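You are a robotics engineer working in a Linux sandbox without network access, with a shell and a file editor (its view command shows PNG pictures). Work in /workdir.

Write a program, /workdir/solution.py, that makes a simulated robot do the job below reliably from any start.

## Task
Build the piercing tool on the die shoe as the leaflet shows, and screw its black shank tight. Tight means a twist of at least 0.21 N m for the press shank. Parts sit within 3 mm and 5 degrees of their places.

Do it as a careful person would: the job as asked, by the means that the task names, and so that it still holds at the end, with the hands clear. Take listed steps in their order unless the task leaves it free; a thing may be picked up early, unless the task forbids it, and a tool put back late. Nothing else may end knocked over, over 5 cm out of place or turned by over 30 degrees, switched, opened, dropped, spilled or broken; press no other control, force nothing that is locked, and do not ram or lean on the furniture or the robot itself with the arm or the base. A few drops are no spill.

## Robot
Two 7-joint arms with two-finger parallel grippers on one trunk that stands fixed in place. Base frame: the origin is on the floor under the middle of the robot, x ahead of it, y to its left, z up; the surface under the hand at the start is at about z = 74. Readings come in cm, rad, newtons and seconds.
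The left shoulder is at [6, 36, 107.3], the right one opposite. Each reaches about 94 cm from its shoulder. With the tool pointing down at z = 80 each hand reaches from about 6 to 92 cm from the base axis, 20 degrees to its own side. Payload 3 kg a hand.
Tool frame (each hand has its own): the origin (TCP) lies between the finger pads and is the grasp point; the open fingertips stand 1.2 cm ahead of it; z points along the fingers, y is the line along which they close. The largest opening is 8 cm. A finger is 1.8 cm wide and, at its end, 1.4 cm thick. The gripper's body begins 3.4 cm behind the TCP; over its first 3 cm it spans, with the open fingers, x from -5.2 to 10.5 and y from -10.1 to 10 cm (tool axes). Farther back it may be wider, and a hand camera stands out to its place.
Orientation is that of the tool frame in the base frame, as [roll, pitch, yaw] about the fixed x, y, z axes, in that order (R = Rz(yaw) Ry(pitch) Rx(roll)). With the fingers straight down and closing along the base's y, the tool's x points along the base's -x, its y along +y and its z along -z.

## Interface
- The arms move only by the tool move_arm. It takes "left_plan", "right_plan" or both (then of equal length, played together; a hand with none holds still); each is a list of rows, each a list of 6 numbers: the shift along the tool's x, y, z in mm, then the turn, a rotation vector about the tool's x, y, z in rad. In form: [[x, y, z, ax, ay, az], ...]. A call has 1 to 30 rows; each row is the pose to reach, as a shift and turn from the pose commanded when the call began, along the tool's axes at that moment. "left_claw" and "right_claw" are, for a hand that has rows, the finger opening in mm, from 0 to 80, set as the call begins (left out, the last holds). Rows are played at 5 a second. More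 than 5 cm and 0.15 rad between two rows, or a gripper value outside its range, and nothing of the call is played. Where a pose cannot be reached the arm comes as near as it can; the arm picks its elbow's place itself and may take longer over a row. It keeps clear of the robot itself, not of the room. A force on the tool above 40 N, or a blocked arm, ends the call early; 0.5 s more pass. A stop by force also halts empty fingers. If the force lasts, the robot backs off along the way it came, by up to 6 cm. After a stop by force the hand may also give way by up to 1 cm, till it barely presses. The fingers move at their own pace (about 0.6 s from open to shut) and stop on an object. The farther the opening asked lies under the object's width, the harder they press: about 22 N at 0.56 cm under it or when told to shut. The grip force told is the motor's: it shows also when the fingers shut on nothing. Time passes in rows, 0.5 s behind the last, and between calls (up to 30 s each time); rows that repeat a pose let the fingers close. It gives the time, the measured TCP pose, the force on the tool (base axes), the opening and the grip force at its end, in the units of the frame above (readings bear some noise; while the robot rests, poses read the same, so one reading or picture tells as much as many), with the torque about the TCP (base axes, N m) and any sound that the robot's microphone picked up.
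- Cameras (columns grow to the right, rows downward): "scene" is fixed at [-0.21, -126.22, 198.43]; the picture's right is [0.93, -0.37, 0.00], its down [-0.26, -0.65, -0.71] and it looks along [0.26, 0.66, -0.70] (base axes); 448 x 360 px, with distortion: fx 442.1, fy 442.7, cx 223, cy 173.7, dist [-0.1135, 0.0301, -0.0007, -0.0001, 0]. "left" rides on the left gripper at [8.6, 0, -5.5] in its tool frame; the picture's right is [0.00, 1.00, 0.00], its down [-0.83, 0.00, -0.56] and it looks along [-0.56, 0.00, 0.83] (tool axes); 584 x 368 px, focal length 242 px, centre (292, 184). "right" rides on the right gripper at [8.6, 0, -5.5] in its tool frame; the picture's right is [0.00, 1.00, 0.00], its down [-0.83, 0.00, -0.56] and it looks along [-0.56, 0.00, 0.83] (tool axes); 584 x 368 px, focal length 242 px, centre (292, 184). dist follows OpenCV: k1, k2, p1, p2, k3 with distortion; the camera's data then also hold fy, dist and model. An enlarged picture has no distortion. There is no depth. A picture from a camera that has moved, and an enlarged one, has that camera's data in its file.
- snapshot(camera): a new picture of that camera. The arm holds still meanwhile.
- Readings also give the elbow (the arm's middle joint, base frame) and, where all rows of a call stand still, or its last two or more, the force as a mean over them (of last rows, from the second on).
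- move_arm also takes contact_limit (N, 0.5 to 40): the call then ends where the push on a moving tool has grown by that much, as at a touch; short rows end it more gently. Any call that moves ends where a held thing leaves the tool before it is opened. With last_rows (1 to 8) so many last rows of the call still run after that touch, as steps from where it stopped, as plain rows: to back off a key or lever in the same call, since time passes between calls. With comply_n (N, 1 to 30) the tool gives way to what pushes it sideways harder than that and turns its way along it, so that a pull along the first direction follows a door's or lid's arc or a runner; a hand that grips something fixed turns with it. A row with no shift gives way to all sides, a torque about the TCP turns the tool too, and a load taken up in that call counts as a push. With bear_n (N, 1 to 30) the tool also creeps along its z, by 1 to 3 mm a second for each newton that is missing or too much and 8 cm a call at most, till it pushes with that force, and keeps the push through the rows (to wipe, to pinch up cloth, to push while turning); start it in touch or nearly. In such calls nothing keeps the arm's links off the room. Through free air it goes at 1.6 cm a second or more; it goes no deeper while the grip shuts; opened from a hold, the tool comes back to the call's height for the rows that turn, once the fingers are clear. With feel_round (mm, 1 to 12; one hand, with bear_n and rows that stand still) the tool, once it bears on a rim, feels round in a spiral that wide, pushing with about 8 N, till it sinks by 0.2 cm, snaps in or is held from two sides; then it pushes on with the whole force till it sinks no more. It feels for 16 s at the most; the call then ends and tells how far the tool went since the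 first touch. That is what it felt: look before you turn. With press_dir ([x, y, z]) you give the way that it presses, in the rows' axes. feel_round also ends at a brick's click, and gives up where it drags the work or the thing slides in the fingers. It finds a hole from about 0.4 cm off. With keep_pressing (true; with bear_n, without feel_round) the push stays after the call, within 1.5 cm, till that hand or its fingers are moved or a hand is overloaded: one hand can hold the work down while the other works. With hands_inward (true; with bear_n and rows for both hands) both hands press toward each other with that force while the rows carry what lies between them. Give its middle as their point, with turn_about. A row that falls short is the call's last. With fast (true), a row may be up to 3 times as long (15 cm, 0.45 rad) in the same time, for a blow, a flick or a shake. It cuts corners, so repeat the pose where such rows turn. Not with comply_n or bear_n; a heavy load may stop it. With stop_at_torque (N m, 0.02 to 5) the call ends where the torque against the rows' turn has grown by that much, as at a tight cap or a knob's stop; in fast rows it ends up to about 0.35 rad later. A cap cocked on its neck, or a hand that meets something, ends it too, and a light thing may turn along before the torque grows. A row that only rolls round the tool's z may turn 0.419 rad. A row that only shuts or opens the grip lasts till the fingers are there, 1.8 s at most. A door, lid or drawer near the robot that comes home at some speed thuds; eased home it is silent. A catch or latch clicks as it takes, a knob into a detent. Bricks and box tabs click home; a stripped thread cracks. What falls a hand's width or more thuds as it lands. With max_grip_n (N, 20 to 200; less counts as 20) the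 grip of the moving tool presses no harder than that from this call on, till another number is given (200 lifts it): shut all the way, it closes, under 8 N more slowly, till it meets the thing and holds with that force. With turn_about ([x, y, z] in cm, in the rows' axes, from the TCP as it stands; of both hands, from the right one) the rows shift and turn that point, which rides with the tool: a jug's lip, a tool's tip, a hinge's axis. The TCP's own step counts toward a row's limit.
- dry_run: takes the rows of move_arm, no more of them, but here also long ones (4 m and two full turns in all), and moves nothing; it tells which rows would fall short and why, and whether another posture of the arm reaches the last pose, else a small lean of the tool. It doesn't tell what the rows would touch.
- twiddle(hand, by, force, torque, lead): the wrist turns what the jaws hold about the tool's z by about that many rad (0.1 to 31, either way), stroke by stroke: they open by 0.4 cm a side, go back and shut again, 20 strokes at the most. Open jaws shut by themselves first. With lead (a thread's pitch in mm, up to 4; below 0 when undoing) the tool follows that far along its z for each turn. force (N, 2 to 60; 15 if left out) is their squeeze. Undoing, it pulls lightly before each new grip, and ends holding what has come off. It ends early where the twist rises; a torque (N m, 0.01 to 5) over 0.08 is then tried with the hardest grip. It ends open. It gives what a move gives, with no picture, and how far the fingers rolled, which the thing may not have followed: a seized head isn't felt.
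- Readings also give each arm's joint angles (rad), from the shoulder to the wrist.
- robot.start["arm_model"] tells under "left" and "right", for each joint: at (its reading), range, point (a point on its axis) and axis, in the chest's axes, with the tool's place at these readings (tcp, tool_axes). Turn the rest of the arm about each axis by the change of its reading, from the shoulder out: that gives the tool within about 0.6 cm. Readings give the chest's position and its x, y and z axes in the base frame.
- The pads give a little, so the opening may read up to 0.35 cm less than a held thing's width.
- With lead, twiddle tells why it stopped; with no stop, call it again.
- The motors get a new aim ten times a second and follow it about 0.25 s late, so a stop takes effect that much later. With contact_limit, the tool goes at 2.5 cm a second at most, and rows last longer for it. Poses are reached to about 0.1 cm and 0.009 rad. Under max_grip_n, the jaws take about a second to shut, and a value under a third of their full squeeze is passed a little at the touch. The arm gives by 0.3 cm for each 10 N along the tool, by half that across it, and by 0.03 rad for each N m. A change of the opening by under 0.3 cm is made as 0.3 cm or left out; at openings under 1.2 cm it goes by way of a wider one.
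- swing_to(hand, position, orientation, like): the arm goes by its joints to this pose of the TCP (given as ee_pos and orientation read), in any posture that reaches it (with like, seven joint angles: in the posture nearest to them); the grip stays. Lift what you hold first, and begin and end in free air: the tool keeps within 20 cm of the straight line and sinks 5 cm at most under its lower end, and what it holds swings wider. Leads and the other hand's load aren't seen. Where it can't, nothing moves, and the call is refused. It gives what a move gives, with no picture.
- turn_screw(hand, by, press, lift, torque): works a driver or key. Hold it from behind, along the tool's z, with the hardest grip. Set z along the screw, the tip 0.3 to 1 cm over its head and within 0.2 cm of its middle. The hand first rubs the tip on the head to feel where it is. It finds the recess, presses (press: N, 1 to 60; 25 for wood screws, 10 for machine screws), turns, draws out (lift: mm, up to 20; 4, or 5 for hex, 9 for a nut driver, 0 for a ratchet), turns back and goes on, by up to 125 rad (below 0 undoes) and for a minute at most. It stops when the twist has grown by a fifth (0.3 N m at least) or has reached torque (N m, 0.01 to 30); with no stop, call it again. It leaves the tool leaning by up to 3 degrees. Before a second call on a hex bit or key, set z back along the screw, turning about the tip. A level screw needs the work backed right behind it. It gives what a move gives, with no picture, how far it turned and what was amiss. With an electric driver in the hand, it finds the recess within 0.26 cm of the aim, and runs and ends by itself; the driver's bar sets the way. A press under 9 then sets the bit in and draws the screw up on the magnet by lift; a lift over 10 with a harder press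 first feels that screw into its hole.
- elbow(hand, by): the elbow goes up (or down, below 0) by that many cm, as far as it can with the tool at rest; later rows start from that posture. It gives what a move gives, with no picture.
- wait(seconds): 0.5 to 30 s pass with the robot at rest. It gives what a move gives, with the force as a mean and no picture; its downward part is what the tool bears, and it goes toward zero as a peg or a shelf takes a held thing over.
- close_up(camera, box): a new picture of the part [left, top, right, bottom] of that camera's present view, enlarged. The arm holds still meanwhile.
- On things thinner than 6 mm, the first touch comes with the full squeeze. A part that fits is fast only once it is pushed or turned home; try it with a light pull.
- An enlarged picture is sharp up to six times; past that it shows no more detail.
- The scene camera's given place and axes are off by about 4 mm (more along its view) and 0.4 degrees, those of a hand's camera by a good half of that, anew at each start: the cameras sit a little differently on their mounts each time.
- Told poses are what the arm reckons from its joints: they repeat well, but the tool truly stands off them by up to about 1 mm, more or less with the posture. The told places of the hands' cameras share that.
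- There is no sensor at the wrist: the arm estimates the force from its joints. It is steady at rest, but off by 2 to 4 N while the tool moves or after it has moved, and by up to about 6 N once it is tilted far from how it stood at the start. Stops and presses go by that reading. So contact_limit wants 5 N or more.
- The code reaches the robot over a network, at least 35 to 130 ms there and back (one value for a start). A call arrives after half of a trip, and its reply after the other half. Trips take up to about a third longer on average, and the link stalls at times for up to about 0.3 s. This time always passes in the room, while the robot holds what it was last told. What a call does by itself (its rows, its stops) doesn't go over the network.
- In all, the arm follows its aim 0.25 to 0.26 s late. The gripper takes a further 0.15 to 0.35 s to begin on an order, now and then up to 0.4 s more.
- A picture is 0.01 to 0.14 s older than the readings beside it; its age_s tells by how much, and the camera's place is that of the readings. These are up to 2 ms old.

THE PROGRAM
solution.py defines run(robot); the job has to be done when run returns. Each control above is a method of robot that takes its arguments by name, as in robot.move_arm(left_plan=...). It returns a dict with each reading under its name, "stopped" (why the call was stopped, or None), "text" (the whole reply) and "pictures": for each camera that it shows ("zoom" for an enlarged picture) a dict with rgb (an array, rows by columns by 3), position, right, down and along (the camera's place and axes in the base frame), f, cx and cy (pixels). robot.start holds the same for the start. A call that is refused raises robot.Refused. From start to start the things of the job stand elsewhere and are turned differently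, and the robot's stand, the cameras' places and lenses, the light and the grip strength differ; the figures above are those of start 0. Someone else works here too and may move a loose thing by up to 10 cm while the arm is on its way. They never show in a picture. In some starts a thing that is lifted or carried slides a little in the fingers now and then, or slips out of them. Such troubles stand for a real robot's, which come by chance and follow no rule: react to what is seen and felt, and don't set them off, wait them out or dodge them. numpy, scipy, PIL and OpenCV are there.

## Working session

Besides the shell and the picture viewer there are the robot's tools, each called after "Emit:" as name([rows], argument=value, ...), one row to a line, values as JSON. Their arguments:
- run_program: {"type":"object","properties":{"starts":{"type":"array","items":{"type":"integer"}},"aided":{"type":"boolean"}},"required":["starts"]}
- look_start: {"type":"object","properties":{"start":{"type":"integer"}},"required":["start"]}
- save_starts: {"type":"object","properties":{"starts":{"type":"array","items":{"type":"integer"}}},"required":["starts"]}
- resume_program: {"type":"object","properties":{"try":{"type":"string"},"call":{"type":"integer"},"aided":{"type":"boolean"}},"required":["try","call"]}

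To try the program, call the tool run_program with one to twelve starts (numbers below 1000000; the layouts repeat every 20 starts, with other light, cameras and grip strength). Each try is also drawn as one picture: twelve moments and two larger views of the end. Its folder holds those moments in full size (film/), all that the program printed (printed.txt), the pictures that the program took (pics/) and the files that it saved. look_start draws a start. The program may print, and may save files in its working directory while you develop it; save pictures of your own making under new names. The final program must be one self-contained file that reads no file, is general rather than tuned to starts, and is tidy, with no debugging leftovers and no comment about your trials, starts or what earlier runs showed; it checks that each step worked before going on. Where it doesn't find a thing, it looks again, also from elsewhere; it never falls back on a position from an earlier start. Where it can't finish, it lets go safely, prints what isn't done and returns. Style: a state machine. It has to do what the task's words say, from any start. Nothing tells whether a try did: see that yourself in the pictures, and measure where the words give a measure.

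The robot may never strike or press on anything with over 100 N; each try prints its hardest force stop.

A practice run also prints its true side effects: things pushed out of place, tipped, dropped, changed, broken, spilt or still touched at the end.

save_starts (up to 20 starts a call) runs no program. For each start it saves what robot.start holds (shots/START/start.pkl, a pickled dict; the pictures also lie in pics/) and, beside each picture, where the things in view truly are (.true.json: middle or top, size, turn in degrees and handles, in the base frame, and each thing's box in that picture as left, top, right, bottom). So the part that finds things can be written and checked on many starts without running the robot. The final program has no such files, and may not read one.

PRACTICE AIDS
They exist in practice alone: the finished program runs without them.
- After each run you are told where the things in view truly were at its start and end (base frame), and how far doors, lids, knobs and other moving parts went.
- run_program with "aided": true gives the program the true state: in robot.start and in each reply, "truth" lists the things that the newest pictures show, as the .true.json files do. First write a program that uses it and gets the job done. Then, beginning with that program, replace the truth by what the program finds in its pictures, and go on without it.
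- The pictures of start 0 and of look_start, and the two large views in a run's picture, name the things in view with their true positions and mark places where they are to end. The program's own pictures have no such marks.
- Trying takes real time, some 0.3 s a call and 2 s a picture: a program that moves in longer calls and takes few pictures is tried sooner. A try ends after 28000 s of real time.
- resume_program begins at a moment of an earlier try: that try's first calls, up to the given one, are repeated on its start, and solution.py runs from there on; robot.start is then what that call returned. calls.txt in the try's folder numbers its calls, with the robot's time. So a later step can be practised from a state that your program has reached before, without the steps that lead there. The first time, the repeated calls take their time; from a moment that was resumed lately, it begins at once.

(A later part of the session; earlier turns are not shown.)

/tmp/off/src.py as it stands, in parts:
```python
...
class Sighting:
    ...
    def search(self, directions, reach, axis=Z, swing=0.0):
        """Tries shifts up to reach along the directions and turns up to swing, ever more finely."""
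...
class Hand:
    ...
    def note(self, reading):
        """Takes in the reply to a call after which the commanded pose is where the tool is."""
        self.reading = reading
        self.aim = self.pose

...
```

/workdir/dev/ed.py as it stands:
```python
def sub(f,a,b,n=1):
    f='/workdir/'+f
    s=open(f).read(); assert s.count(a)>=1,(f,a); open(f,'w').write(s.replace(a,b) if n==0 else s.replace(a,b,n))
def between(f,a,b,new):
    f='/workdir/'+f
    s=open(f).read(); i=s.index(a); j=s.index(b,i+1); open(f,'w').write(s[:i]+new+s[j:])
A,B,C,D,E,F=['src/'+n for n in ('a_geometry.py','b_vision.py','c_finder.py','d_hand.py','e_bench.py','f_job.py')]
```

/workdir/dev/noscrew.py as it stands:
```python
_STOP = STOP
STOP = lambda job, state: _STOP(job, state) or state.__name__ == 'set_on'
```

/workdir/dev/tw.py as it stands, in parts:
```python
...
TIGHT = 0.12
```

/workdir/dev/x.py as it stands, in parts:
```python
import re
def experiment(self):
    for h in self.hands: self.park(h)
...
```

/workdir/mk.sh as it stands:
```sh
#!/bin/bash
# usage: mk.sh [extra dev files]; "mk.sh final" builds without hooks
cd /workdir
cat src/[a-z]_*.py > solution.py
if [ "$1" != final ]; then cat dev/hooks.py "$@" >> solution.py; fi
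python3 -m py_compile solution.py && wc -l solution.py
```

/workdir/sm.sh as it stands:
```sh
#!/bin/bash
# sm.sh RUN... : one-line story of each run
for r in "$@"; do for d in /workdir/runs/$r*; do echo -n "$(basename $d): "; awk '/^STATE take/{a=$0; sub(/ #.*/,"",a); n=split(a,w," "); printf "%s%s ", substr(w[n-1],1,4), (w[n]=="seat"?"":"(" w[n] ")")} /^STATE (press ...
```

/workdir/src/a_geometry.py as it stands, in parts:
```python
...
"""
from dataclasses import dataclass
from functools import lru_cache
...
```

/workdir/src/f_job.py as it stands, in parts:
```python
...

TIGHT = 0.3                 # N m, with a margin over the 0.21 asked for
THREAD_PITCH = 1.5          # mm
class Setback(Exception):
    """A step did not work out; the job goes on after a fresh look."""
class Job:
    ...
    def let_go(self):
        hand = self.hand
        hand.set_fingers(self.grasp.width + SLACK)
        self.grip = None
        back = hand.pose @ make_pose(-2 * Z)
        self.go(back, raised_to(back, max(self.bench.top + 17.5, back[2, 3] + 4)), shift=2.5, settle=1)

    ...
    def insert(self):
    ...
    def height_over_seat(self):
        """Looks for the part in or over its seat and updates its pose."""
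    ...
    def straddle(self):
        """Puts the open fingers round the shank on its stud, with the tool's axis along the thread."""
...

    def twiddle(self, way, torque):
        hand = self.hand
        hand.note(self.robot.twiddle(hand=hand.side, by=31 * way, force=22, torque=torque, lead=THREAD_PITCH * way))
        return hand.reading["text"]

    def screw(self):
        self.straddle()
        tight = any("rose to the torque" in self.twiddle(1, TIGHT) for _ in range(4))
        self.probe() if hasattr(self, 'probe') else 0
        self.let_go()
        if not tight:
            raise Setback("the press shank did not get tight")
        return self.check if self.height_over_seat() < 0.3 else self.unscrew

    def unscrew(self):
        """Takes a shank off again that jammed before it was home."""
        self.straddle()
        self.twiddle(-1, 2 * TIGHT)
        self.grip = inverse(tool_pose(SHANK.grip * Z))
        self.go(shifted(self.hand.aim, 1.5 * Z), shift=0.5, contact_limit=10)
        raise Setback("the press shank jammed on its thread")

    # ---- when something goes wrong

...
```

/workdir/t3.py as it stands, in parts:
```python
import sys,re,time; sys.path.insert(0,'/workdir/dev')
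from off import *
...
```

```bash
cd /workdir; for r in 024 019; do awk '/STATE take red/{p=1} /STATE next_step/{p=0} p' runs/$r*/log.txt | grep "claw\|contact_limit" | sed -e 's/ T\[[^]]*\]//' -e 's/a\[[^]]*\]//' -e 's/  */ /g' | cut -c1-150; done
```

```text
 #251 384s r {'contact_limit': 12} p[30.06 13.61 76.75] F[-0.3 -1.9 0.5] o4.37 g0.0 el130
 #252 386s r {'right_claw': 0.0, 'max_grip_n': 20} p[30.06 13.61 76.75] F[-0.3 -1.5 0.3] o2.89 g16.7 el130
 #259 396s r {'contact_limit': 12} p[42.1 2.14 89.35] F[ 1.1 -0.9 -0.8] o3.08 g26.1 el136 stopped in row 5 (right hand): contact
 #264 404s r {'contact_limit': 12} p[42.1 2.03 83.89] F[ 0.6 0.2 -0.3] o3.15 g22.5 el134
 #265 405s r {'right_claw': 39.0} p[42.11 2.03 83.89] F[ 0.6 0.1 -0.1] o3.95 g0.2 el134
 #275 415s r {'contact_limit': 12} p[31.47 6.31 76.41] F[ 2.2 -1.6 -2.2] o4.45 g0.1 el131
 #276 416s r {'right_claw': 0.0, 'max_grip_n': 20} p[31.48 6.29 76.5 ] F[ 2.3 -1.5 -1.1] o2.93 g17.1 el131
 #283 427s r {'contact_limit': 12} p[ 41.84 -11.96 83.87] F[ 2.2 -1.3 -2.2] o3.19 g22.4 el137
 #284 429s r {'right_claw': 39.0} p[ 41.84 -11.96 83.87] F[ 1.8 -1.8 -1.8] o3.91 g0.1 el137
 #247 342s l {'contact_limit': 12} p[55.76 16.74 76.28] F[-0.1 -1.5 1.3] o4.4 g0.1 el130
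 #248 344s l {'left_claw': 0.0, 'max_grip_n': 20} p[55.7 16.75 76.37] F[-0.8 -1.4 0.5] o2.88 g21.2 el130
 #255 355s l {'contact_limit': 12} p[41.83 -8.05 83.94] F[0.4 0.3 0.3] o3.2 g22.0 el133
 #256 356s l {'left_claw': 39.0} p[41.82 -8.04 83.93] F[0.3 0.3 0.4] o3.88 g0.1 el133
 #268 374s r {'contact_limit': 12} p[26.88 7.63 76.34] F[-1.5 0.6 1.6] o4.4 g0.1 el132
 #269 376s r {'right_claw': 0.0, 'max_grip_n': 20} p[26.87 7.62 76.39] F[-1.9 1. 1.6] o2.88 g22.0 el132
 #276 386s r {'contact_limit': 12} p[ 42.04 -21.96 89.02] F[-1.1 1.1 1. ] o3.12 g22.2 el140 stopped in row 5 (right hand): contact
 #281 393s r {'contact_limit': 12} p[ 42. -21.99 83.86] F[0.4 0.1 1.5] o3.2 g21.9 el138
 #282 394s r {'right_claw': 39.0} p[ 41.99 -21.99 83.85] F[0.4 0.3 1.6] o3.88 g0.1 el138
```

```bash
cd /workdir; python3 - <<'EOF'
import sys; sys.path.insert(0,'/workdir/dev')
from ed import *
between(F,'    def twiddle(self, way','    def unscrew(','''    def twiddle(self, way, torque):
        """Turns the shank in or out; returns the twist at which that ended, 0 if it still ran freely."""
        hand = self.hand
        hand.note(self.robot.twiddle(hand=hand.side, by=31 * way, force=22, torque=torque, lead=THREAD_PITCH * way))
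        if "rose to the torque" in hand.reading["text"]:
            return torque
        slip = re.search(r"at about ([0-9.]+) N m", hand.reading["text"])
        return float(slip[1]) if slip else 0.0

    def screw(self):
        """Turns the shank in until the twist has been felt twice."""
        self.straddle()
        felt = 0
        for _ in range(6):
            felt += felt < 2 and self.twiddle(1, TWIST) > TIGHT
        self.let_go()
        if self.height_over_seat() > 0.3 and felt:
            return self.unscrew
        if felt < 2:
            raise Setback("the press shank did not get tight")
        return self.check

''')
sub(F,'self.twiddle(-1, 2 * TIGHT)','self.twiddle(-1, 2 * TWIST)')
sub(F,'TIGHT = 0.3                 # N m, with a margin over the 0.21 asked for','TIGHT, TWIST = 0.23, 0.3    # N m: what counts as tight, and what is aimed at; the task asks for 0.21')
sub(A,'from dataclasses import','import re\nfrom dataclasses import')
EOF
sed -i "s/state.__name__ == 'set_on'/state.__name__ == 'screw'/" dev/noscrew.py; ./mk.sh dev/noscrew.py
```

```text
1715 solution.py
```

Emit:
run_program(starts=[37,38,32,36])

```text
start 37: the program did not end by itself; ended at 83 s after 60 calls; force stops 0; side effects: none; picture: runs/032_start37/film.png
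truly, at the start (base frame, cm): guide pillar middle [55.7, 28.2, 80.8], turned -90.0 degrees; die button middle [36.5, -20.1, 75.2], turned -63.0 degrees; bronze pillar collar middle [27.5, 33.2, 74.8], turned -38.0 degrees; red rubber spring middle [27.4, 8.1, 75.5], turned -61.0 degrees; piercing punch middle [31.5, 24.3, 77.1], turned 9.0 degrees; guide pillar middle [55.8, 23.4, 80.8], turned -90.0 degrees; die button middle [28.8, -17.8, 75.2], turned -40.0 degrees; bronze pillar collar middle [37.3, 36.5, 74.8], turned 123.0 degrees; red rubber spring middle [30.2, 15.5, 75.5], turned -53.0 degrees; piercing punch middle [36.5, 19.5, 77.1], turned -90.0 degrees; yellow stripper plate middle [29.9, -33.8, 74.5], turned -87.0 degrees; punch plate middle [38.4, -34.9, 76.6], turned -101.0 degrees; blue top plate middle [49.9, -32.8, 74.6], turned -73.0 degrees; press shank middle [33.8, -8.4, 75.4], turned -34.0 degrees; leaflet middle [67.6, -16.9, 87.3], turned -89.0 degrees; pillar block middle [55.8, 21.0, 75.7], turned -90.0 degrees
truly, at the end (base frame, cm): guide pillar middle [55.7, 28.2, 80.8], turned -90.0 degrees; die button middle [36.5, -20.1, 75.2], turned -63.0 degrees; bronze pillar collar middle [27.5, 33.2, 74.8], turned -38.0 degrees; red rubber spring middle [27.4, 8.1, 75.5], turned -61.0 degrees; piercing punch middle [31.5, 24.3, 77.1], turned 9.0 degrees; guide pillar middle [55.8, 23.4, 80.8], turned -90.0 degrees; die button middle [28.8, -17.8, 75.2], turned -40.0 degrees; bronze pillar collar middle [37.3, 36.5, 74.8], turned 123.0 degrees; red rubber spring middle [30.2, 15.5, 75.5], turned -53.0 degrees; piercing punch middle [36.5, 19.5, 77.1], turned -90.0 degrees; yellow stripper plate middle [29.9, -33.8, 74.5], turned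 -87.0 degrees; punch plate middle [38.4, -34.9, 76.6], turned -101.0 degrees; blue top plate middle [49.9, -32.8, 74.6], turned -73.0 degrees; press shank middle [33.8, -8.4, 75.4], turned -34.0 degrees; die shoe middle [42.0, -5.0, 75.4], turned -90.0 degrees; leaflet middle [67.6, -16.9, 87.3], turned -89.0 degrees

start 38: the program ran to its end; ended at 282 s after 183 calls; force stops 1, the hardest at 45 N; side effects: die button1 is still touched; picture: runs/032_start38/film.png
truly, at the start (base frame, cm): guide pillar middle [57.2, 31.9, 80.8], turned -91.0 degrees; die button middle [27.5, 19.2, 75.2], turned -144.0 degrees; bronze pillar collar middle [54.2, -1.9, 74.8], turned 117.0 degrees; red rubber spring middle [41.8, 24.6, 75.5], turned -169.0 degrees; piercing punch middle [28.0, 26.1, 77.1], turned 90.0 degrees; guide pillar middle [57.1, 27.1, 80.8], turned -91.0 degrees; die button middle [33.3, -3.2, 75.2], turned -149.0 degrees; bronze pillar collar middle [26.4, -7.8, 74.8], turned -6.0 degrees; red rubber spring middle [41.5, 30.8, 75.5], turned 142.0 degrees; piercing punch middle [33.6, -9.7, 77.1], turned 28.0 degrees; yellow stripper plate middle [27.4, -27.1, 74.5], turned 86.0 degrees; punch plate middle [39.3, -33.1, 76.6], turned 99.0 degrees; blue top plate middle [50.2, -42.0, 74.6], turned 86.0 degrees; press shank middle [54.9, -20.8, 75.4], turned -119.0 degrees; pillar block middle [57.0, 24.7, 75.7], turned -91.0 degrees; leaflet middle [71.0, -10.9, 87.3], turned -91.0 degrees
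truly, at the end (base frame, cm): guide pillar middle [57.2, 31.9, 80.8], turned -91.0 degrees; die button middle [42.0, -2.2, 76.8], turned 170.0 degrees; bronze pillar collar middle [54.2, -1.9, 74.8], turned 117.0 degrees; red rubber spring middle [41.8, 24.6, 75.5], turned -169.0 degrees; piercing punch middle [28.0, 26.1, 77.1], turned 90.0 degrees; guide pillar middle [57.1, 27.1, 80.8], turned -91.0 degrees; die button middle [41.9, -2.2, 79.9], turned -119.0 degrees; bronze pillar collar middle [26.4, -7.8, 74.8], turned -6.0 degrees; red rubber spring middle [41.5, 30.8, 75.5], turned 142.0 degrees; piercing punch middle [33.6, -9.7, 77.1], turned 28.0 degrees; yellow stripper plate middle [27.4, -27.1, 74.5], turned 86.0 degrees; punch plate middle [39.3, -33.1, 76.6], turned 99.0 degrees; blue top plate middle [50.2, -42.0, 74.6], turned 86.0 degrees; press shank middle [54.9, -20.8, 75.4], turned -119.0 degrees; die shoe middle [42.0, -5.0, 75.4], turned -90.0 degrees; leaflet middle [71.0, -10.9, 87.3], turned -91.0 degrees
setback 90 the die button could not be pressed home
setback 126 the die button was not found

start 32: the program ran to its end; ended at 1029 s after 1646 calls; force stops 0; side effects: none; picture: runs/032_start32/film.png
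truly, at the start (base frame, cm): guide pillar middle [53.8, 16.9, 80.8], turned -92.0 degrees; die button middle [42.5, 18.3, 75.2], turned 73.0 degrees; bronze pillar collar middle [26.0, -18.0, 74.8], turned 173.0 degrees; red rubber spring middle [42.3, 2.3, 75.5], turned 162.0 degrees; piercing punch middle [60.2, 20.5, 77.1], turned -156.0 degrees; guide pillar middle [53.7, 12.1, 80.8], turned -92.0 degrees; die button middle [35.4, 2.7, 75.2], turned -93.0 degrees; bronze pillar collar middle [27.0, -1.2, 74.8], turned 10.0 degrees; red rubber spring middle [32.9, 13.9, 75.5], turned 60.0 degrees; piercing punch middle [49.2, 22.8, 77.1], turned -54.0 degrees; yellow stripper plate middle [40.6, -35.4, 74.5], turned -176.0 degrees; punch plate middle [56.7, -49.4, 76.6], turned 161.0 degrees; blue top plate middle [54.7, -14.7, 74.6], turned 75.0 degrees; press shank middle [27.1, -24.1, 75.4], turned -97.0 degrees; leaflet middle [74.5, -20.7, 87.3], turned -82.0 degrees; die shoe middle [42.0, -15.0, 75.4], turned -90.0 degrees
truly, at the end (base frame, cm): guide pillar middle [53.8, 16.9, 80.8], turned -92.0 degrees; die button middle [42.2, -18.0, 77.4], turned 38.0 degrees; bronze pillar collar middle [26.0, -18.0, 74.8], turned 173.0 degrees; piercing punch middle [60.2, 20.5, 77.1], turned -156.0 degrees; guide pillar middle [53.7, 12.1, 80.8], turned -92.0 degrees; bronze pillar collar middle [27.0, -1.2, 74.8], turned 10.0 degrees; piercing punch middle [49.2, 22.8, 77.1], turned -54.0 degrees; yellow stripper plate middle [43.9, -37.4, 74.5], turned 45.0 degrees; punch plate middle [56.7, -49.4, 76.6], turned 161.0 degrees; blue top plate middle [54.7, -14.7, 74.6], turned 75.0 degrees; press shank middle [27.1, -24.1, 75.4], turned -97.0 degrees
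setback 120 the die button could not be pressed home
setback 156 the die button was not found
setback 1401 there is no way to take the die button
setback 1524 there is no way to take the die button
setback 1646 there is no way to take the die button

start 36: the program ran to its end; ended at 704 s after 461 calls; force stops 0; side effects: none; picture: runs/032_start36/film.png
truly, at the start (base frame, cm): guide pillar middle [50.6, 15.2, 80.8], turned -90.0 degrees; die button middle [40.7, 17.1, 75.2], turned -95.0 degrees; bronze pillar collar middle [29.3, -21.6, 74.8], turned -17.0 degrees; red rubber spring middle [27.4, -9.0, 75.5], turned -155.0 degrees; piercing punch middle [66.1, 21.6, 77.1], turned 73.0 degrees; guide pillar middle [50.6, 10.4, 80.8], turned -90.0 degrees; die button middle [39.0, 6.6, 75.2], turned 54.0 degrees; bronze pillar collar middle [36.7, -0.5, 74.8], turned 47.0 degrees; red rubber spring middle [39.7, 33.0, 75.5], turned -1.0 degrees; piercing punch middle [27.6, 19.8, 77.1], turned 125.0 degrees; yellow stripper plate middle [32.2, -41.6, 74.5], turned 78.0 degrees; punch plate middle [55.0, -14.3, 76.6], turned -72.0 degrees; blue top plate middle [40.6, -38.0, 74.6], turned -93.0 degrees; press shank middle [46.7, -31.2, 75.4], turned -91.0 degrees; pillar block middle [50.5, 8.0, 75.7], turned -90.0 degrees; die shoe middle [42.0, -15.0, 75.4], turned -90.0 degrees
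truly, at the end (base frame, cm): guide pillar middle [42.0, -22.0, 80.8], turned -55.0 degrees; piercing punch middle [66.1, 21.6, 77.1], turned 73.0 degrees; guide pillar middle [41.9, -8.0, 80.8], turned -15.0 degrees; bronze pillar collar middle [42.0, -22.0, 77.6], turned 78.0 degrees; red rubber spring middle [42.0, -22.0, 80.9], turned 45.0 degrees; piercing punch middle [36.9, 16.5, 74.7], turned 178.0 degrees; yellow stripper plate middle [42.0, -15.0, 78.9], turned 90.0 degrees; punch plate middle [41.9, -15.0, 85.0], turned -90.0 degrees; blue top plate middle [40.6, -38.0, 74.6], turned -93.0 degrees; press shank middle [46.7, -31.2, 75.4], turned -91.0 degrees
setback 154 the guide pillar slipped out
setback 319 the piercing punch slipped out
setback 355 the piercing punch was not found
setback 391 the piercing punch was not found
setback 426 the piercing punch was not found
setback 461 the piercing punch was not found
```

```bash
cd /workdir && ls runs | tail -8 && wc -l src/*.py
```

```text
028_start23
029_start0
030_start23
031_start0
032_start32
032_start36
032_start37
032_start38
  305 src/a_geometry.py
  205 src/b_vision.py
   97 src/c_finder.py
  179 src/d_hand.py
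  255 src/e_bench.py
  552 src/f_job.py
 1593 total
```

```bash
cd /workdir && ls runs/032_start37 && tail -20 runs/032_start37/printed.txt && tail -15 runs/032_start37/log.txt; tail -5 runs/032_start37/calls.txt | cut -c1-200
```

```text
calls.txt
film
film.png
log.txt
pics
printed.txt
solution.py
STATE calibrate  #29 real 38 cpu 7
    #30 43s  r  p[42.17 -5.09 91.99] a[ 0.71 54.8   0.26] F[-0.3 -1.1 -0.5] T[-0.01 -0.21 -0.24] o8.0 g0.0 el135
    #33 48s  r  p[42.18 -5.12 90.96] a[ 2.3   0.2  -0.36] F[-2.7  0.  -1.3] T[-0.02 -0.18  0.1 ] o8.0 g0.1 el138
    #36 51s  r  p[42.22 -5.12 85.98] a[ 0.71  0.5  -0.36] F[-1.8 -1.7 -0.9] T[0.21 0.   0.12] o8.0 g0.0 el137
    #39 54s  r  p[42.14 -5.13 91.06] a[-0.39 -0.2  -0.06] F[-0.1 -0.3 -2.9] T[ 0.2   0.1  -0.02] o8.0 g0.1 el138
    #42 58s  r  p[42.16 -5.11 91.03] a[  0.7  -19.7   -0.06] F[-0.5 -0.9 -2.7] T[0.2  0.14 0.11] o8.0 g0.0 el139
CAL right True mount [ 8.57  0.   -5.43] off [ 0.08 -0.08 -0.08] lens [-0.   -0.11  0.18] rv[ 0.42  0.04 -0.29] shoe [42.   -4.96 74.01] rv[ -0.    -0.   157.18]
    #45 64s  r  p[ 38.08 -62.11 109.21] a[ 0.01 -0.1  -0.06] F[-2.2  0.8 -1.1] T[-0.01 -0.03  0.02] o8.0 g0.1 el139
    #46 69s  l  p[42.   -4.9  91.84] a[-0.85 55.5   0.36] F[ 1.  -0.2 -0.2] T[ 0.01  0.06 -0.03] o8.0 g0.1 el131
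    #49 73s  l  p[42.01 -4.96 90.92] a[-2.45  0.2  -0.06] F[0.2 0.  0.4] T[-0.13 -0.14 -0.14] o8.0 g0.1 el136
    #52 77s  l  p[42.   -4.95 85.91] a[-0.85  0.2   0.36] F[-0.8  0.2  1.2] T[-0.21 -0.12 -0.11] o8.0 g0.0 el134
    #55 80s  l  p[42.   -4.91 90.97] a[ 0.25 -0.4  -0.16] F[-0.7 -0.3 -1.2] T[-0.07 -0.15 -0.01] o8.0 g0.0 el136
    #58 83s  l  p[42.02 -4.93 91.  ] a[ -0.85 -20.2    0.16] F[-2.1  1.6  0.1] T[-0.3  -0.36 -0.09] o8.0 g0.1 el137
CAL left True mount [ 8.56 -0.01 -5.53] off [ 0.03 -0.07 -0.05] lens [ 0.17 -0.08 -0.15] rv[-0.22  0.13  0.17] shoe [41.99 -5.01 74.04] rv[  0.04  -0.04 156.91]
STATE find_parts  #60 real 79 cpu 12
56 79.9 s close_up
57 79.9 s close_up
58 82.9 s move_arm
59 82.9 s close_up
60 83.0 s close_up
```

```bash
cd /workdir && cat src/a_geometry.py src/b_vision.py
```

```text
"""Builds the piercing tool on the die shoe, in the leaflet's order, and screws its shank tight.

Parts are found and measured with the hand cameras, by fitting their edges to the pictures.
Lengths are in cm and angles in rad. A pose is a 4 x 4 matrix in the base frame unless named
otherwise; a part's own frame has its origin in the middle of its underside, z up, x lengthwise.
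"""
import re
from dataclasses import dataclass
from functools import lru_cache
from itertools import product

import cv2
import numpy as np
from scipy.ndimage import maximum_filter
from scipy.optimize import least_squares
from scipy.spatial.transform import Rotation

# ------------------------------------------------------------------------------------ geometry

X, Y, Z = np.eye(3)
FINGERS_DOWN = np.diag([-1.0, 1.0, -1.0])
inverse = np.linalg.inv
norm = np.linalg.norm


def make_pose(position=(0, 0, 0), rotation=np.eye(3)):
    pose = np.eye(4)
    pose[:3, :3], pose[:3, 3] = rotation, position
    return pose


def turn(yaw=0.0, pitch=0.0, roll=0.0):
    return Rotation.from_euler("ZYX", [yaw, pitch, roll]).as_matrix()


def spin(yaw):
    return make_pose(rotation=turn(yaw))


def nudge(step):
    """The pose of a shift step[:3] and a rotation vector step[3:]."""
    return make_pose(step[:3], Rotation.from_rotvec(step[3:6]).as_matrix())


def as_step(pose):
    return np.r_[pose[:3, 3], Rotation.from_matrix(pose[:3, :3]).as_rotvec()]


def shifted(pose, shift):
    return make_pose(pose[:3, 3] + shift, pose[:3, :3])


def raised_to(pose, height):
    return shifted(pose, (height - pose[2, 3]) * Z)


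def apply(pose, points):
    return points @ pose[:3, :3].T + pose[:3, 3]


def wrap(angle):
    return (angle + np.pi) % (2 * np.pi) - np.pi


def heading(vector):
    return np.arctan2(vector[1], vector[0])


def tool_pose(position, yaw=0.0, pitch=0.0, roll=0.0):
    """Fingers down; a pitch above 0 leans the hand so that its camera rises."""
    return make_pose(position, turn(yaw, pitch, roll) @ FINGERS_DOWN)


def tool_angles(pose):
    return Rotation.from_matrix(pose[:3, :3] @ FINGERS_DOWN).as_euler("ZYX")


def lattice(*axes):
    return np.stack(np.meshgrid(*axes, indexing="ij"), -1).reshape(-1, len(axes))


def box_distance(points, low, high):
    gap = np.maximum(np.asarray(low) - points, points - np.asarray(high))
    return norm(np.maximum(gap, 0), axis=-1) + np.minimum(gap.max(-1), 0)


def box_skin(low, high, spacing):
    points = lattice(*[np.linspace(a, b, int(np.ceil((b - a) / spacing)) + 1) for a, b in zip(low, high)])
    return points[box_distance(points, low, high) > -1e-6]


# -------------------------------------------------------------------------------------- shapes


class Shape:
    """A slab (length, width, height) and turned bodies, less turned holes.

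    Bodies and holes are (x, profile): their place along the part and a rising list of (z, radius).
    """

    CORNER = 0.6

    def __init__(self, slab=None, bodies=(), holes=(), face_only=False):
        self.slab = slab
        self.bodies = [(x, np.array(profile)) for x, profile in bodies]
        self.holes = [(x, np.array(profile)) for x, profile in holes]
        self.barrels = [(x, r0, z0, z1) for x, profile in self.bodies
                        for (z0, r0), (z1, r1) in zip(profile, profile[1:]) if r0 == r1]
        edges = [self.circle(x, z, radius) for x, profile in self.bodies + self.holes for z, radius in profile]
        if slab:
            for along, across, half, other in ((X, Y, slab[0] / 2, slab[1] / 2), (Y, X, slab[1] / 2, slab[0] / 2)):
                for side in (-other * across, other * across):
                    for z in (0, slab[2])[face_only:]:
                        reach = (half - self.CORNER) * along
                        edges.append(self.line(side + z * Z - reach, side + z * Z + reach, int(4 * half) + 6))
        self.creases = np.concatenate(edges, axis=1)
        self.height = self.creases[0, :, 2].max()
        self.extent = norm(self.creases[0] - self.height / 2 * Z, axis=1).max() + 0.5
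        self.surface = np.concatenate([self.creases[0, ::2]] + [self.circle(x, z, radius)[0, ::4] for x, radius, z0, z1
                                                                in self.barrels for z in np.arange(z0, z1, 1.0)])
        corners = self.creases[0].min(0), self.creases[0].max(0)
        points = lattice(*[np.linspace(low, high, 13)[1::2] for low, high in zip(*corners)])
        self.filling = points if face_only else points[self.contains(points, 0.08)]

    @staticmethod
    def circle(x, z, radius):
        angle = np.linspace(0, 2 * np.pi, int(16 + 26 * radius), endpoint=False)
        out = np.outer(np.cos(angle), X) + np.outer(np.sin(angle), Y)
        return np.stack([x * X + z * Z + radius * out, np.cross(Z, out)])

    @staticmethod
    def line(start, end, count):
        return np.stack([np.linspace(start, end, count), np.tile((end - start) / norm(end - start), (count, 1))])

    def edges(self, eye):
        """Points and directions of the creases, and of the outlines as seen from the eye."""
        edges = [self.creases]
        for x, radius, z0, z1 in self.barrels:
            sight = eye[:2] - (x, 0)
            for side in (-1, 1):
                angle = heading(sight) + side * np.arccos(radius / max(radius, norm(sight)))
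                foot = np.array([x + radius * np.cos(angle), radius * np.sin(angle), 0])
                edges.append(self.line(foot + (z0 + 0.1) * Z, foot + (z1 - 0.1) * Z, int(6 + 4 * (z1 - z0))))
        return np.concatenate(edges, axis=1)

    def contains(self, points, skin=0.012):
        x, y, z = np.moveaxis(points, -1, 0)
        inside = np.zeros(x.shape, bool)
        if self.slab:
            length, width, height = self.slab
            inside |= (abs(x) < length / 2 - skin) & (abs(y) < width / 2 - skin) & (z > skin) & (z < height - skin)
        for turned, grow in ((self.bodies, -skin), (self.holes, skin)):
            for x0, profile in turned:
                within = np.hypot(x - x0, y) < np.interp(z, *profile.T) + grow
                within &= (z > profile[0, 0] - grow) & (z < profile[-1, 0] + grow)
                inside = inside | within if grow < 0 else inside & ~within
        return inside

    def distance(self, points):
        """How far points are from the shape, its holes taken as filled."""
        gaps = []
        if self.slab:
            length, width, height = self.slab
            gaps.append(box_distance(points, (-length / 2, -width / 2, 0), (length / 2, width / 2, height)))
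        for x, radius, z0, z1 in self.barrels:
            flat = np.stack([np.hypot(points[..., 0] - x, points[..., 1]), points[..., 2]], -1)
            gaps.append(box_distance(flat, (-radius, z0 - 0.15), (radius, z1 + 0.15)))
        return np.min(gaps, axis=0)


def rod(radius, height, chamfer):
    return [(0, radius - chamfer), (chamfer, radius), (height - chamfer, radius), (height, radius - chamfer)]


def bore(radius, height, chamfer=0.15):
    return [(0, radius + chamfer), (chamfer, radius), (height - chamfer, radius), (height, radius + chamfer)]


def ring(radius, height, chamfer, bore_radius, bore_chamfer):
    return Shape(bodies=[(0, rod(radius, height, chamfer))], holes=[(0, bore(bore_radius, height, bore_chamfer))])


def plate(width, height, inner, inner_radius, bodies=()):
    holes = [(x, bore(0.826, height)) for x in PILLAR_X] + [(x, bore(inner_radius, height)) for x in inner]
    return Shape((17.6, width, height), bodies, holes)


@dataclass(frozen=True, eq=False)
class Kind:
    """A sort of thing. Heights are those of its underside, over the underside of the shoe."""

    name: str
    shape: Shape
    width: float = 0.0          # between the fingers
    grip: float = 0.0           # height of the TCP over the part's underside
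    seats: tuple = ()           # places along the shoe
    seat: float = 0.0           # height when it is home
    entry: float = 0.0          # height at which it first meets its hole or pillar
    scoop: float = 0.0          # how far from its underside it is taken when it lies on its side
    slant: float = 0.0          # how far its top end dips when it lies on its side
    reversible: bool = True     # either end may be the top
    shade: tuple = (1.0, 1.0)   # how much a fit counts where the picture is bright, and where it is dark

    @property
    def round(self):
        return self.shape.slab is None

    def resting(self, place, yaw=0.0, lying=False):
        """Its pose when it rests, with its middle over this point of a surface."""
        if self is LEAFLET:     # leaning back from its foot at that point
            return make_pose(place, turn(yaw - np.pi / 2, 0, np.pi / 3)) @ make_pose((0, 15.3, -8.0))
        rotation = turn(yaw, lying * (np.pi / 2 + self.slant))
        middle = rotation[:, 2] * self.shape.height / 2
        lowest = (self.shape.creases[0] @ rotation[2]).min()
        return make_pose(np.subtract(place, (middle[0], middle[1], lowest)), rotation)


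BLACK, BRIGHT = (0.65, 1.4), (1.0, 0.35)
PILLAR_X, PUNCH_X, BLOCK_X = (-7.0, 7.0), (-2.8, 2.8), (-7.2, -2.4, 2.4, 7.2)
SHOE = Kind("die shoe", Shape((21.0, 10.0, 2.8), holes=(
    [(x, [(0.6, 0.812), (2.65, 0.812), (2.8, 0.965)]) for x in PILLAR_X]
    + [(x, [(0.3, 0.59), (1.599, 0.59), (1.6, 1.218), (2.65, 1.218), (2.8, 1.37)]) for x in PUNCH_X])))
BLOCK = Kind("pillar block", Shape((19.0, 6.4, 3.4)))
LEAFLET = Kind("leaflet", Shape((42.0, 30.6, 8.0), face_only=True), reversible=False)
BUTTON = Kind("die button", ring(1.2, 2.4, 0.13, 0.52, 0.05), 2.4, 2.65, PUNCH_X, 1.6, 2.8, 1.7, shade=BLACK)
PILLAR = Kind("guide pillar", Shape(bodies=[(0, rod(0.8, 12.4, 0.2))]), 1.6, 11.2, PILLAR_X, 0.6, 2.8, 8.0)
COLLAR = Kind("bronze collar", ring(1.3, 1.6, 0.06, 0.82, 0.1), 2.6, 1.45, PILLAR_X, 2.8, 13.0, 1.2)
STRIPPER = Kind("yellow stripper plate", plate(4.0, 1.0, PUNCH_X, 0.568), 4.0, 1.35, (0,), 4.4, 13.0)
SPRING = Kind("red spring", ring(1.6, 3.0, 0.15, 0.845, 0.12), 3.2, 2.4, PILLAR_X, 5.4, 13.0, 2.1)
HOLDER = Kind("punch plate", plate(4.4, 1.4, PUNCH_X, 0.513, [(0, [(1.4, 0.5), (5.05, 0.5), (5.2, 0.35)])]),
              4.4, 1.95, (0,), 8.4, 13.0, reversible=False)
PUNCH = Kind("piercing punch",
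             Shape(bodies=[(0, [(0, 0.45), (0.05, 0.5), (5.249, 0.5), (5.25, 0.9), (6.22, 0.9), (6.3, 0.82)])]),
             1.8, 6.3, PUNCH_X, 4.55, 9.8, 5.9, slant=-0.077, reversible=False, shade=BRIGHT)
TOP = Kind("blue top plate", plate(4.4, 1.2, (0,), 0.547), 4.4, 1.4, (0,), 10.85, 13.6)
SHANK = Kind("press shank", Shape(bodies=[(0, [(0, 1.4), (1.7, 1.4), (1.701, 1.245), (3.85, 1.245), (4.0, 1.1)])],
                                  holes=[(0, [(0, 0.65), (0.15, 0.5), (2.5, 0.5)])]),
             2.5, 3.3, (0,), 12.05, 13.6, 3.2, slant=0.072, reversible=False, shade=BLACK)
LEAFLET_ORDER = (BUTTON, PILLAR, COLLAR, STRIPPER, SPRING, HOLDER, PUNCH, TOP, SHANK)
STEPS = [(kind, x) for kind in LEAFLET_ORDER for x in kind.seats]


@dataclass(eq=False)
class Thing:
    kind: Kind
    pose: np.ndarray
    built_in: bool = False

    @property
    def middle(self):
        return apply(self.pose, self.kind.shape.height / 2 * Z)

    @property
    def outline(self):
        return apply(self.pose, self.kind.shape.creases[0])

    @property
    def lying(self):
        return self.pose[2, 2] < 0.7

    @property
    def loose(self):
        return bool(self.kind.seats) and not self.built_in

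    @property
    def filling(self):
        return apply(self.pose, self.kind.shape.filling)

    def contains(self, points):
        return self.kind.shape.contains(apply(inverse(self.pose), points))

    def hides(self, points, eye):
        way = (eye - points) / norm(eye - points, axis=1, keepdims=True)
        steps = np.concatenate([np.geomspace(0.04, 1.5, 14), np.arange(2.0, 14.0, 0.5)])
        return self.contains(points[:, None] + way[:, None] * steps[:, None]).any(1)

    def distance(self, points):
        return self.kind.shape.distance(apply(inverse(self.pose), points))


# The gripper as boxes in the tool frame: body, side block, camera, its bracket; then the wrist.
GRIPPER_BOXES = (((-2.1, -10.1, -11.0), (2.1, 10.1, -3.4)), ((-5.2, -1.7, -8.3), (-2.1, 1.7, -4.5)),
                 ((8.6, -1.3, -8.4), (9.8, 1.3, -5.0)), ((7.4, -1.3, -8.0), (11.0, 1.3, -6.3)),
                 ((2.1, -0.6, -9.7), (7.4, 0.6, -7.4)))
WRIST_BOXES = (((-5.0, -5.0, -27.0), (5.0, 5.0, -11.3)), ((5.0, -7.0, -27.0), (15.0, 7.0, -14.5)))
GRIPPER_SKIN = np.concatenate([box_skin(*box, 0.9) for box in GRIPPER_BOXES]
                              + [box_skin(*box, 2.5) for box in WRIST_BOXES])
FINGERTIP = 1.2


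def finger_boxes(opening):
    half = opening / 2
    boxes = []
    for inner, outer, wide, back, front in ((0, 1.4, 0.9, -0.7, FINGERTIP), (0.8, 2.0, 1.05, -1.7, -0.7),
                                            (1.1, 2.65, 1.05, -3.4, -1.7)):
        boxes.append(((-wide, half + inner, back), (wide, half + outer, front)))
        boxes.append(((-wide, -half - outer, back), (wide, -half - inner, front)))
    return boxes


@lru_cache
def gripper_skin(opening):
    return np.concatenate([GRIPPER_SKIN] + [box_skin(low, high, 0.7) for low, high in finger_boxes(opening)])


# -------------------------------------------------------------------------------------- vision

GONE, SEEN, SURE = 0.25, 0.40, 0.66     # scores of fits: no such thing there; believed; believed without rivals


def gradient(rgb, blur):
    image = cv2.GaussianBlur(np.log(rgb.astype(np.float32) + 25), (0, 0), blur)
    return [cv2.Sobel(image, -1, dx, 1 - dx, scale=blur / 8) for dx in (1, 0)]


def edge_field(slopes, faint):
    """The direction across the edge at each pixel, at twice its angle; length 1 where it is not faint."""
    gx, gy = slopes
    xx, yy, xy = (gx * gx).mean(2), (gy * gy).mean(2), (gx * gy).mean(2)
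    return np.dstack([xx - yy, 2 * xy]) / (xx + yy + faint ** 2)[..., None]


class View:
    """A picture with the pose of its camera, and the pose and opening of the hand that took it."""

    def __init__(self, picture, camera, tool, opening):
        self.rgb, self.focal = picture["rgb"], picture["f"]
        self.centre = np.array([picture["cx"], picture["cy"]]) - 0.5
        self.camera, self.tool, self.opening = camera, tool, opening
        self.unexplained = np.ones(self.rgb.shape[:2], np.float32)
        self.cache = {}

    @property
    def eye(self):
        return self.camera[:3, 3]

    def project(self, points):
        local = (points - self.eye) @ self.camera[:3, :3]
        return self.centre + self.focal * local[..., :2] / np.maximum(local[..., 2:], 0.1)

    def covers(self, pixels, border=3):
        return ((pixels >= border) & (pixels <= np.array(self.rgb.shape[1::-1]) - 1 - border)).all(-1)

    def scale(self, point):
        """Pixels to the cm at that point."""
        return self.focal / max((point - self.eye) @ self.camera[:3, 2], 1.0)

    def gradient(self, blur):
        if blur not in self.cache:
            self.cache[blur] = gradient(self.rgb, blur)
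        return self.cache[blur]

    def edge_field(self, blur):
        if ("field", blur) not in self.cache:
            grain = np.percentile(np.hypot(*[part[::4, ::4] for part in self.gradient(blur)]).mean(2), 20)
            self.cache["field", blur] = edge_field(self.gradient(blur), float(np.clip(3 * grain, 0.005, 0.02)))
        return self.cache["field", blur]

    def dark(self, points):
        """For those of the points that lie in the picture: whether it is dark there."""
        pixels = self.project(points)
        columns, rows = pixels[self.covers(pixels)].round().astype(int).T
        return self.rgb[rows, columns, 0] < 0.5 * np.median(self.rgb[::4, ::4, 0])

    def normals(self, points, directions):
        pixels = self.project(points)
        along = self.project(points + 0.01 * directions) - pixels
        along /= norm(along, axis=-1, keepdims=True) + 1e-9
        return pixels, np.stack([-along[..., 1], along[..., 0]], -1)

    def open_to_view(self, points, others=()):
        """Which of these points lie in the picture, behind neither the fingers nor other things."""
        in_tool = inverse(self.tool)
        eye = apply(in_tool, self.eye)
        way = apply(in_tool, points) - eye + 1e-9
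        seen = self.covers(self.project(points))
        for low, high in finger_boxes(self.opening):
            ends = (np.array([low, high])[:, None] + np.array([-0.08, 0.08])[:, None, None] - eye) / way
            enter, leave = ends.min(0).max(1), ends.max(0).min(1)
            seen &= (enter > leave) | (enter > 1)
        for other in others:
            if seen.any() and other.distance(points[seen]).min() < 12:
                seen[seen] = ~other.hides(points[seen], self.eye)
        return seen

    def visible_edges(self, thing, others=()):
        """The edges of a thing that this view shows, in the thing's own frame."""
        edges = thing.kind.shape.edges(apply(inverse(thing.pose), self.eye))
        return edges[:, self.open_to_view(apply(thing.pose, edges[0]), [thing, *others])]

    def explain(self, thing):
        """Takes the edges of a known thing as spoken for: they no longer count for any other."""
        for pixel in self.project(apply(thing.pose, self.visible_edges(thing)[0])).round().astype(int).tolist():
            cv2.circle(self.unexplained, pixel, 3, 0, -1)

    def agreement(self, pose, edges, shifts, blur):
        """For each shift of the pose, how well the picture's edges run along each of these: -1 to 1."""
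        points = apply(pose, edges[0])
        nx, ny = self.normals(points, edges[1] @ pose[:3, :3].T)[1].T
        pixels = self.project(points + shifts[:, None]).astype(np.float32)
        field = cv2.remap(self.edge_field(blur), pixels, None, cv2.INTER_LINEAR)
        unexplained = cv2.remap(self.unexplained, pixels, None, cv2.INTER_NEAREST)
        return unexplained * (field[..., 0] * (nx * nx - ny * ny) + field[..., 1] * (2 * nx * ny))

    def blur_for(self, point, detail):
        return max(1.0, round(1.2 * detail * self.scale(point)) / 2)

    def match(self, pose, edges, reach):
        """The picture's edge next to each of these, within reach pixels: its place, normal and weight."""
        pixels, normals = self.normals(apply(pose, edges[0]), edges[1] @ pose[:3, :3].T)
        offsets = np.arange(-reach, reach + 0.1, 0.25)
        probes = (pixels[:, None] + offsets[:, None] * normals[:, None]).astype(np.float32)
        gx, gy = (cv2.remap(part, probes, None, cv2.INTER_CUBIC) for part in self.gradient(1.0))
        slope = norm(gx * normals[:, None, :1] + gy * normals[:, None, 1:], axis=2) / np.sqrt(3)
        inner = slope[:, 1:-1]
        merit = inner / (inner + 0.02) * np.exp(-(offsets[1:-1] / reach) ** 2)
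        merit *= (inner > slope[:, :-2]) & (inner >= slope[:, 2:])
        best = merit.argmax(1)
        strength = inner[np.arange(len(best)), best]
        weight = (merit.max(1) > 0) * strength / np.hypot(strength, 0.025)
        return pixels + offsets[best + 1, None] * normals, normals, weight


def edge_errors(view, pose, edges, found):
    """Distances in pixels between projected edges and their matches; large ones count less."""
    pixels, normals, weight = found
    error = ((view.project(apply(pose, edges[0])) - pixels) * normals).sum(1)
    return weight * error / (1 + (error / 0.8) ** 2) ** 0.3


class Sighting:
    """Fits the pose of one thing to some views of it."""

    MIN_EDGES = 25

    def __init__(self, thing, views, others=()):
        self.kind, self.pose = thing.kind, thing.pose
        self.views, self.others = views, others
        self.renew()

    def renew(self):
        shown = [(view, view.visible_edges(Thing(self.kind, self.pose), self.others)) for view in self.views]
        self.shown = [(view, edges) for view, edges in shown if edges.shape[1] >= self.MIN_EDGES]

    @property
    def well_shown(self):
        return sum(edges.shape[1] > 4 * self.MIN_EDGES for _, edges in self.shown) > 1

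    def scores(self, pose, shifts, step):
        """The summed agreement of the edges for each shift; step is the finest detail that counts."""
        return sum((view.agreement(pose, edges, shifts, view.blur_for(pose[:3, 3], step)).sum(1)
                    for view, edges in self.shown), np.zeros(len(shifts)))

    @property
    def score(self):
        """Mean agreement, at most 1, of the edges that fix the thing along an axis; its worst axis counts."""
        agreed, total = np.zeros((2, 3)), np.full(3, 1e-9)
        for view, edges in self.shown:
            points = apply(self.pose, edges[0])
            pixels, normals = view.normals(points, edges[1] @ self.pose[:3, :3].T)
            moved = view.project(points + 0.01 * self.pose[:3, :3].T[:, None]) - pixels
            weights = ((moved * normals).sum(-1) / 0.01) ** 2
            agreed += [weights @ view.agreement(self.pose, edges, np.zeros((1, 3)), view.blur_for(points[0], detail))[0]
                       for detail in (0.035, 0.09)]
            total += weights.sum(1)
        return (agreed / total).min(1).max()

    @property
    def belief(self):
        """The score, raised or lowered as the picture's shade suits the kind; for wide views."""
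        dark = np.concatenate([[0.5]] + [view.dark(Thing(self.kind, self.pose).filling) for view, _ in self.shown])
        return self.score * np.interp(dark.mean(), (0, 1), self.kind.shade)

    def search(self, directions, reach, axis=Z, swing=0.0):
        """Tries shifts up to reach along the directions and turns up to swing, ever more finely."""
        step = min(reach / 6, 0.12)
        size = max(1.0, norm(self.kind.shape.creases[0, :, :2], axis=1).max(), self.kind.shape.height / 2)
        while True:
            count = int(np.ceil(reach / step))
            shifts = lattice(*[np.arange(-count, count + 1) * step] * len(directions)) @ np.array(directions)
            turns = int(np.ceil(swing * size / step / 1.5))
            middle = Thing(self.kind, self.pose).middle
            poses = [make_pose(middle) @ nudge(np.r_[0, 0, 0, angle * axis]) @ make_pose(-middle) @ self.pose
                     for angle in np.linspace(-swing, swing, 2 * turns + 1)]
            scores = np.array([self.scores(pose, shifts, step) for pose in poses])
            which, where = np.unravel_index(scores.argmax(), scores.shape)
            self.pose = shifted(poses[which], shifts[where])
            self.renew()
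            if step < 0.035:
                return self
            reach, swing, step = 1.5 * step, min(swing, 2 * step / size), step / 2.5

    def refine(self, spread, frame=None):
        """Least squares; spread holds how far each shift and turn along the frame's axes may go."""
        frame = make_pose(self.pose[:3, 3]) if frame is None else frame
        start, spread = inverse(frame) @ self.pose, np.array(spread)
        step = np.zeros(6)
        for reach in (4, 2.5, 2) if self.shown else ():
            found = [view.match(self.pose, edges, reach) for view, edges in self.shown]

            def errors(trial):
                pose = frame @ nudge(trial * spread) @ start
                return np.concatenate([edge_errors(view, pose, edges, matches)
                                       for (view, edges), matches in zip(self.shown, found)] + [2 * trial])

            step = least_squares(errors, step, max_nfev=10).x
            self.pose = frame @ nudge(step * spread) @ start
        return self
```

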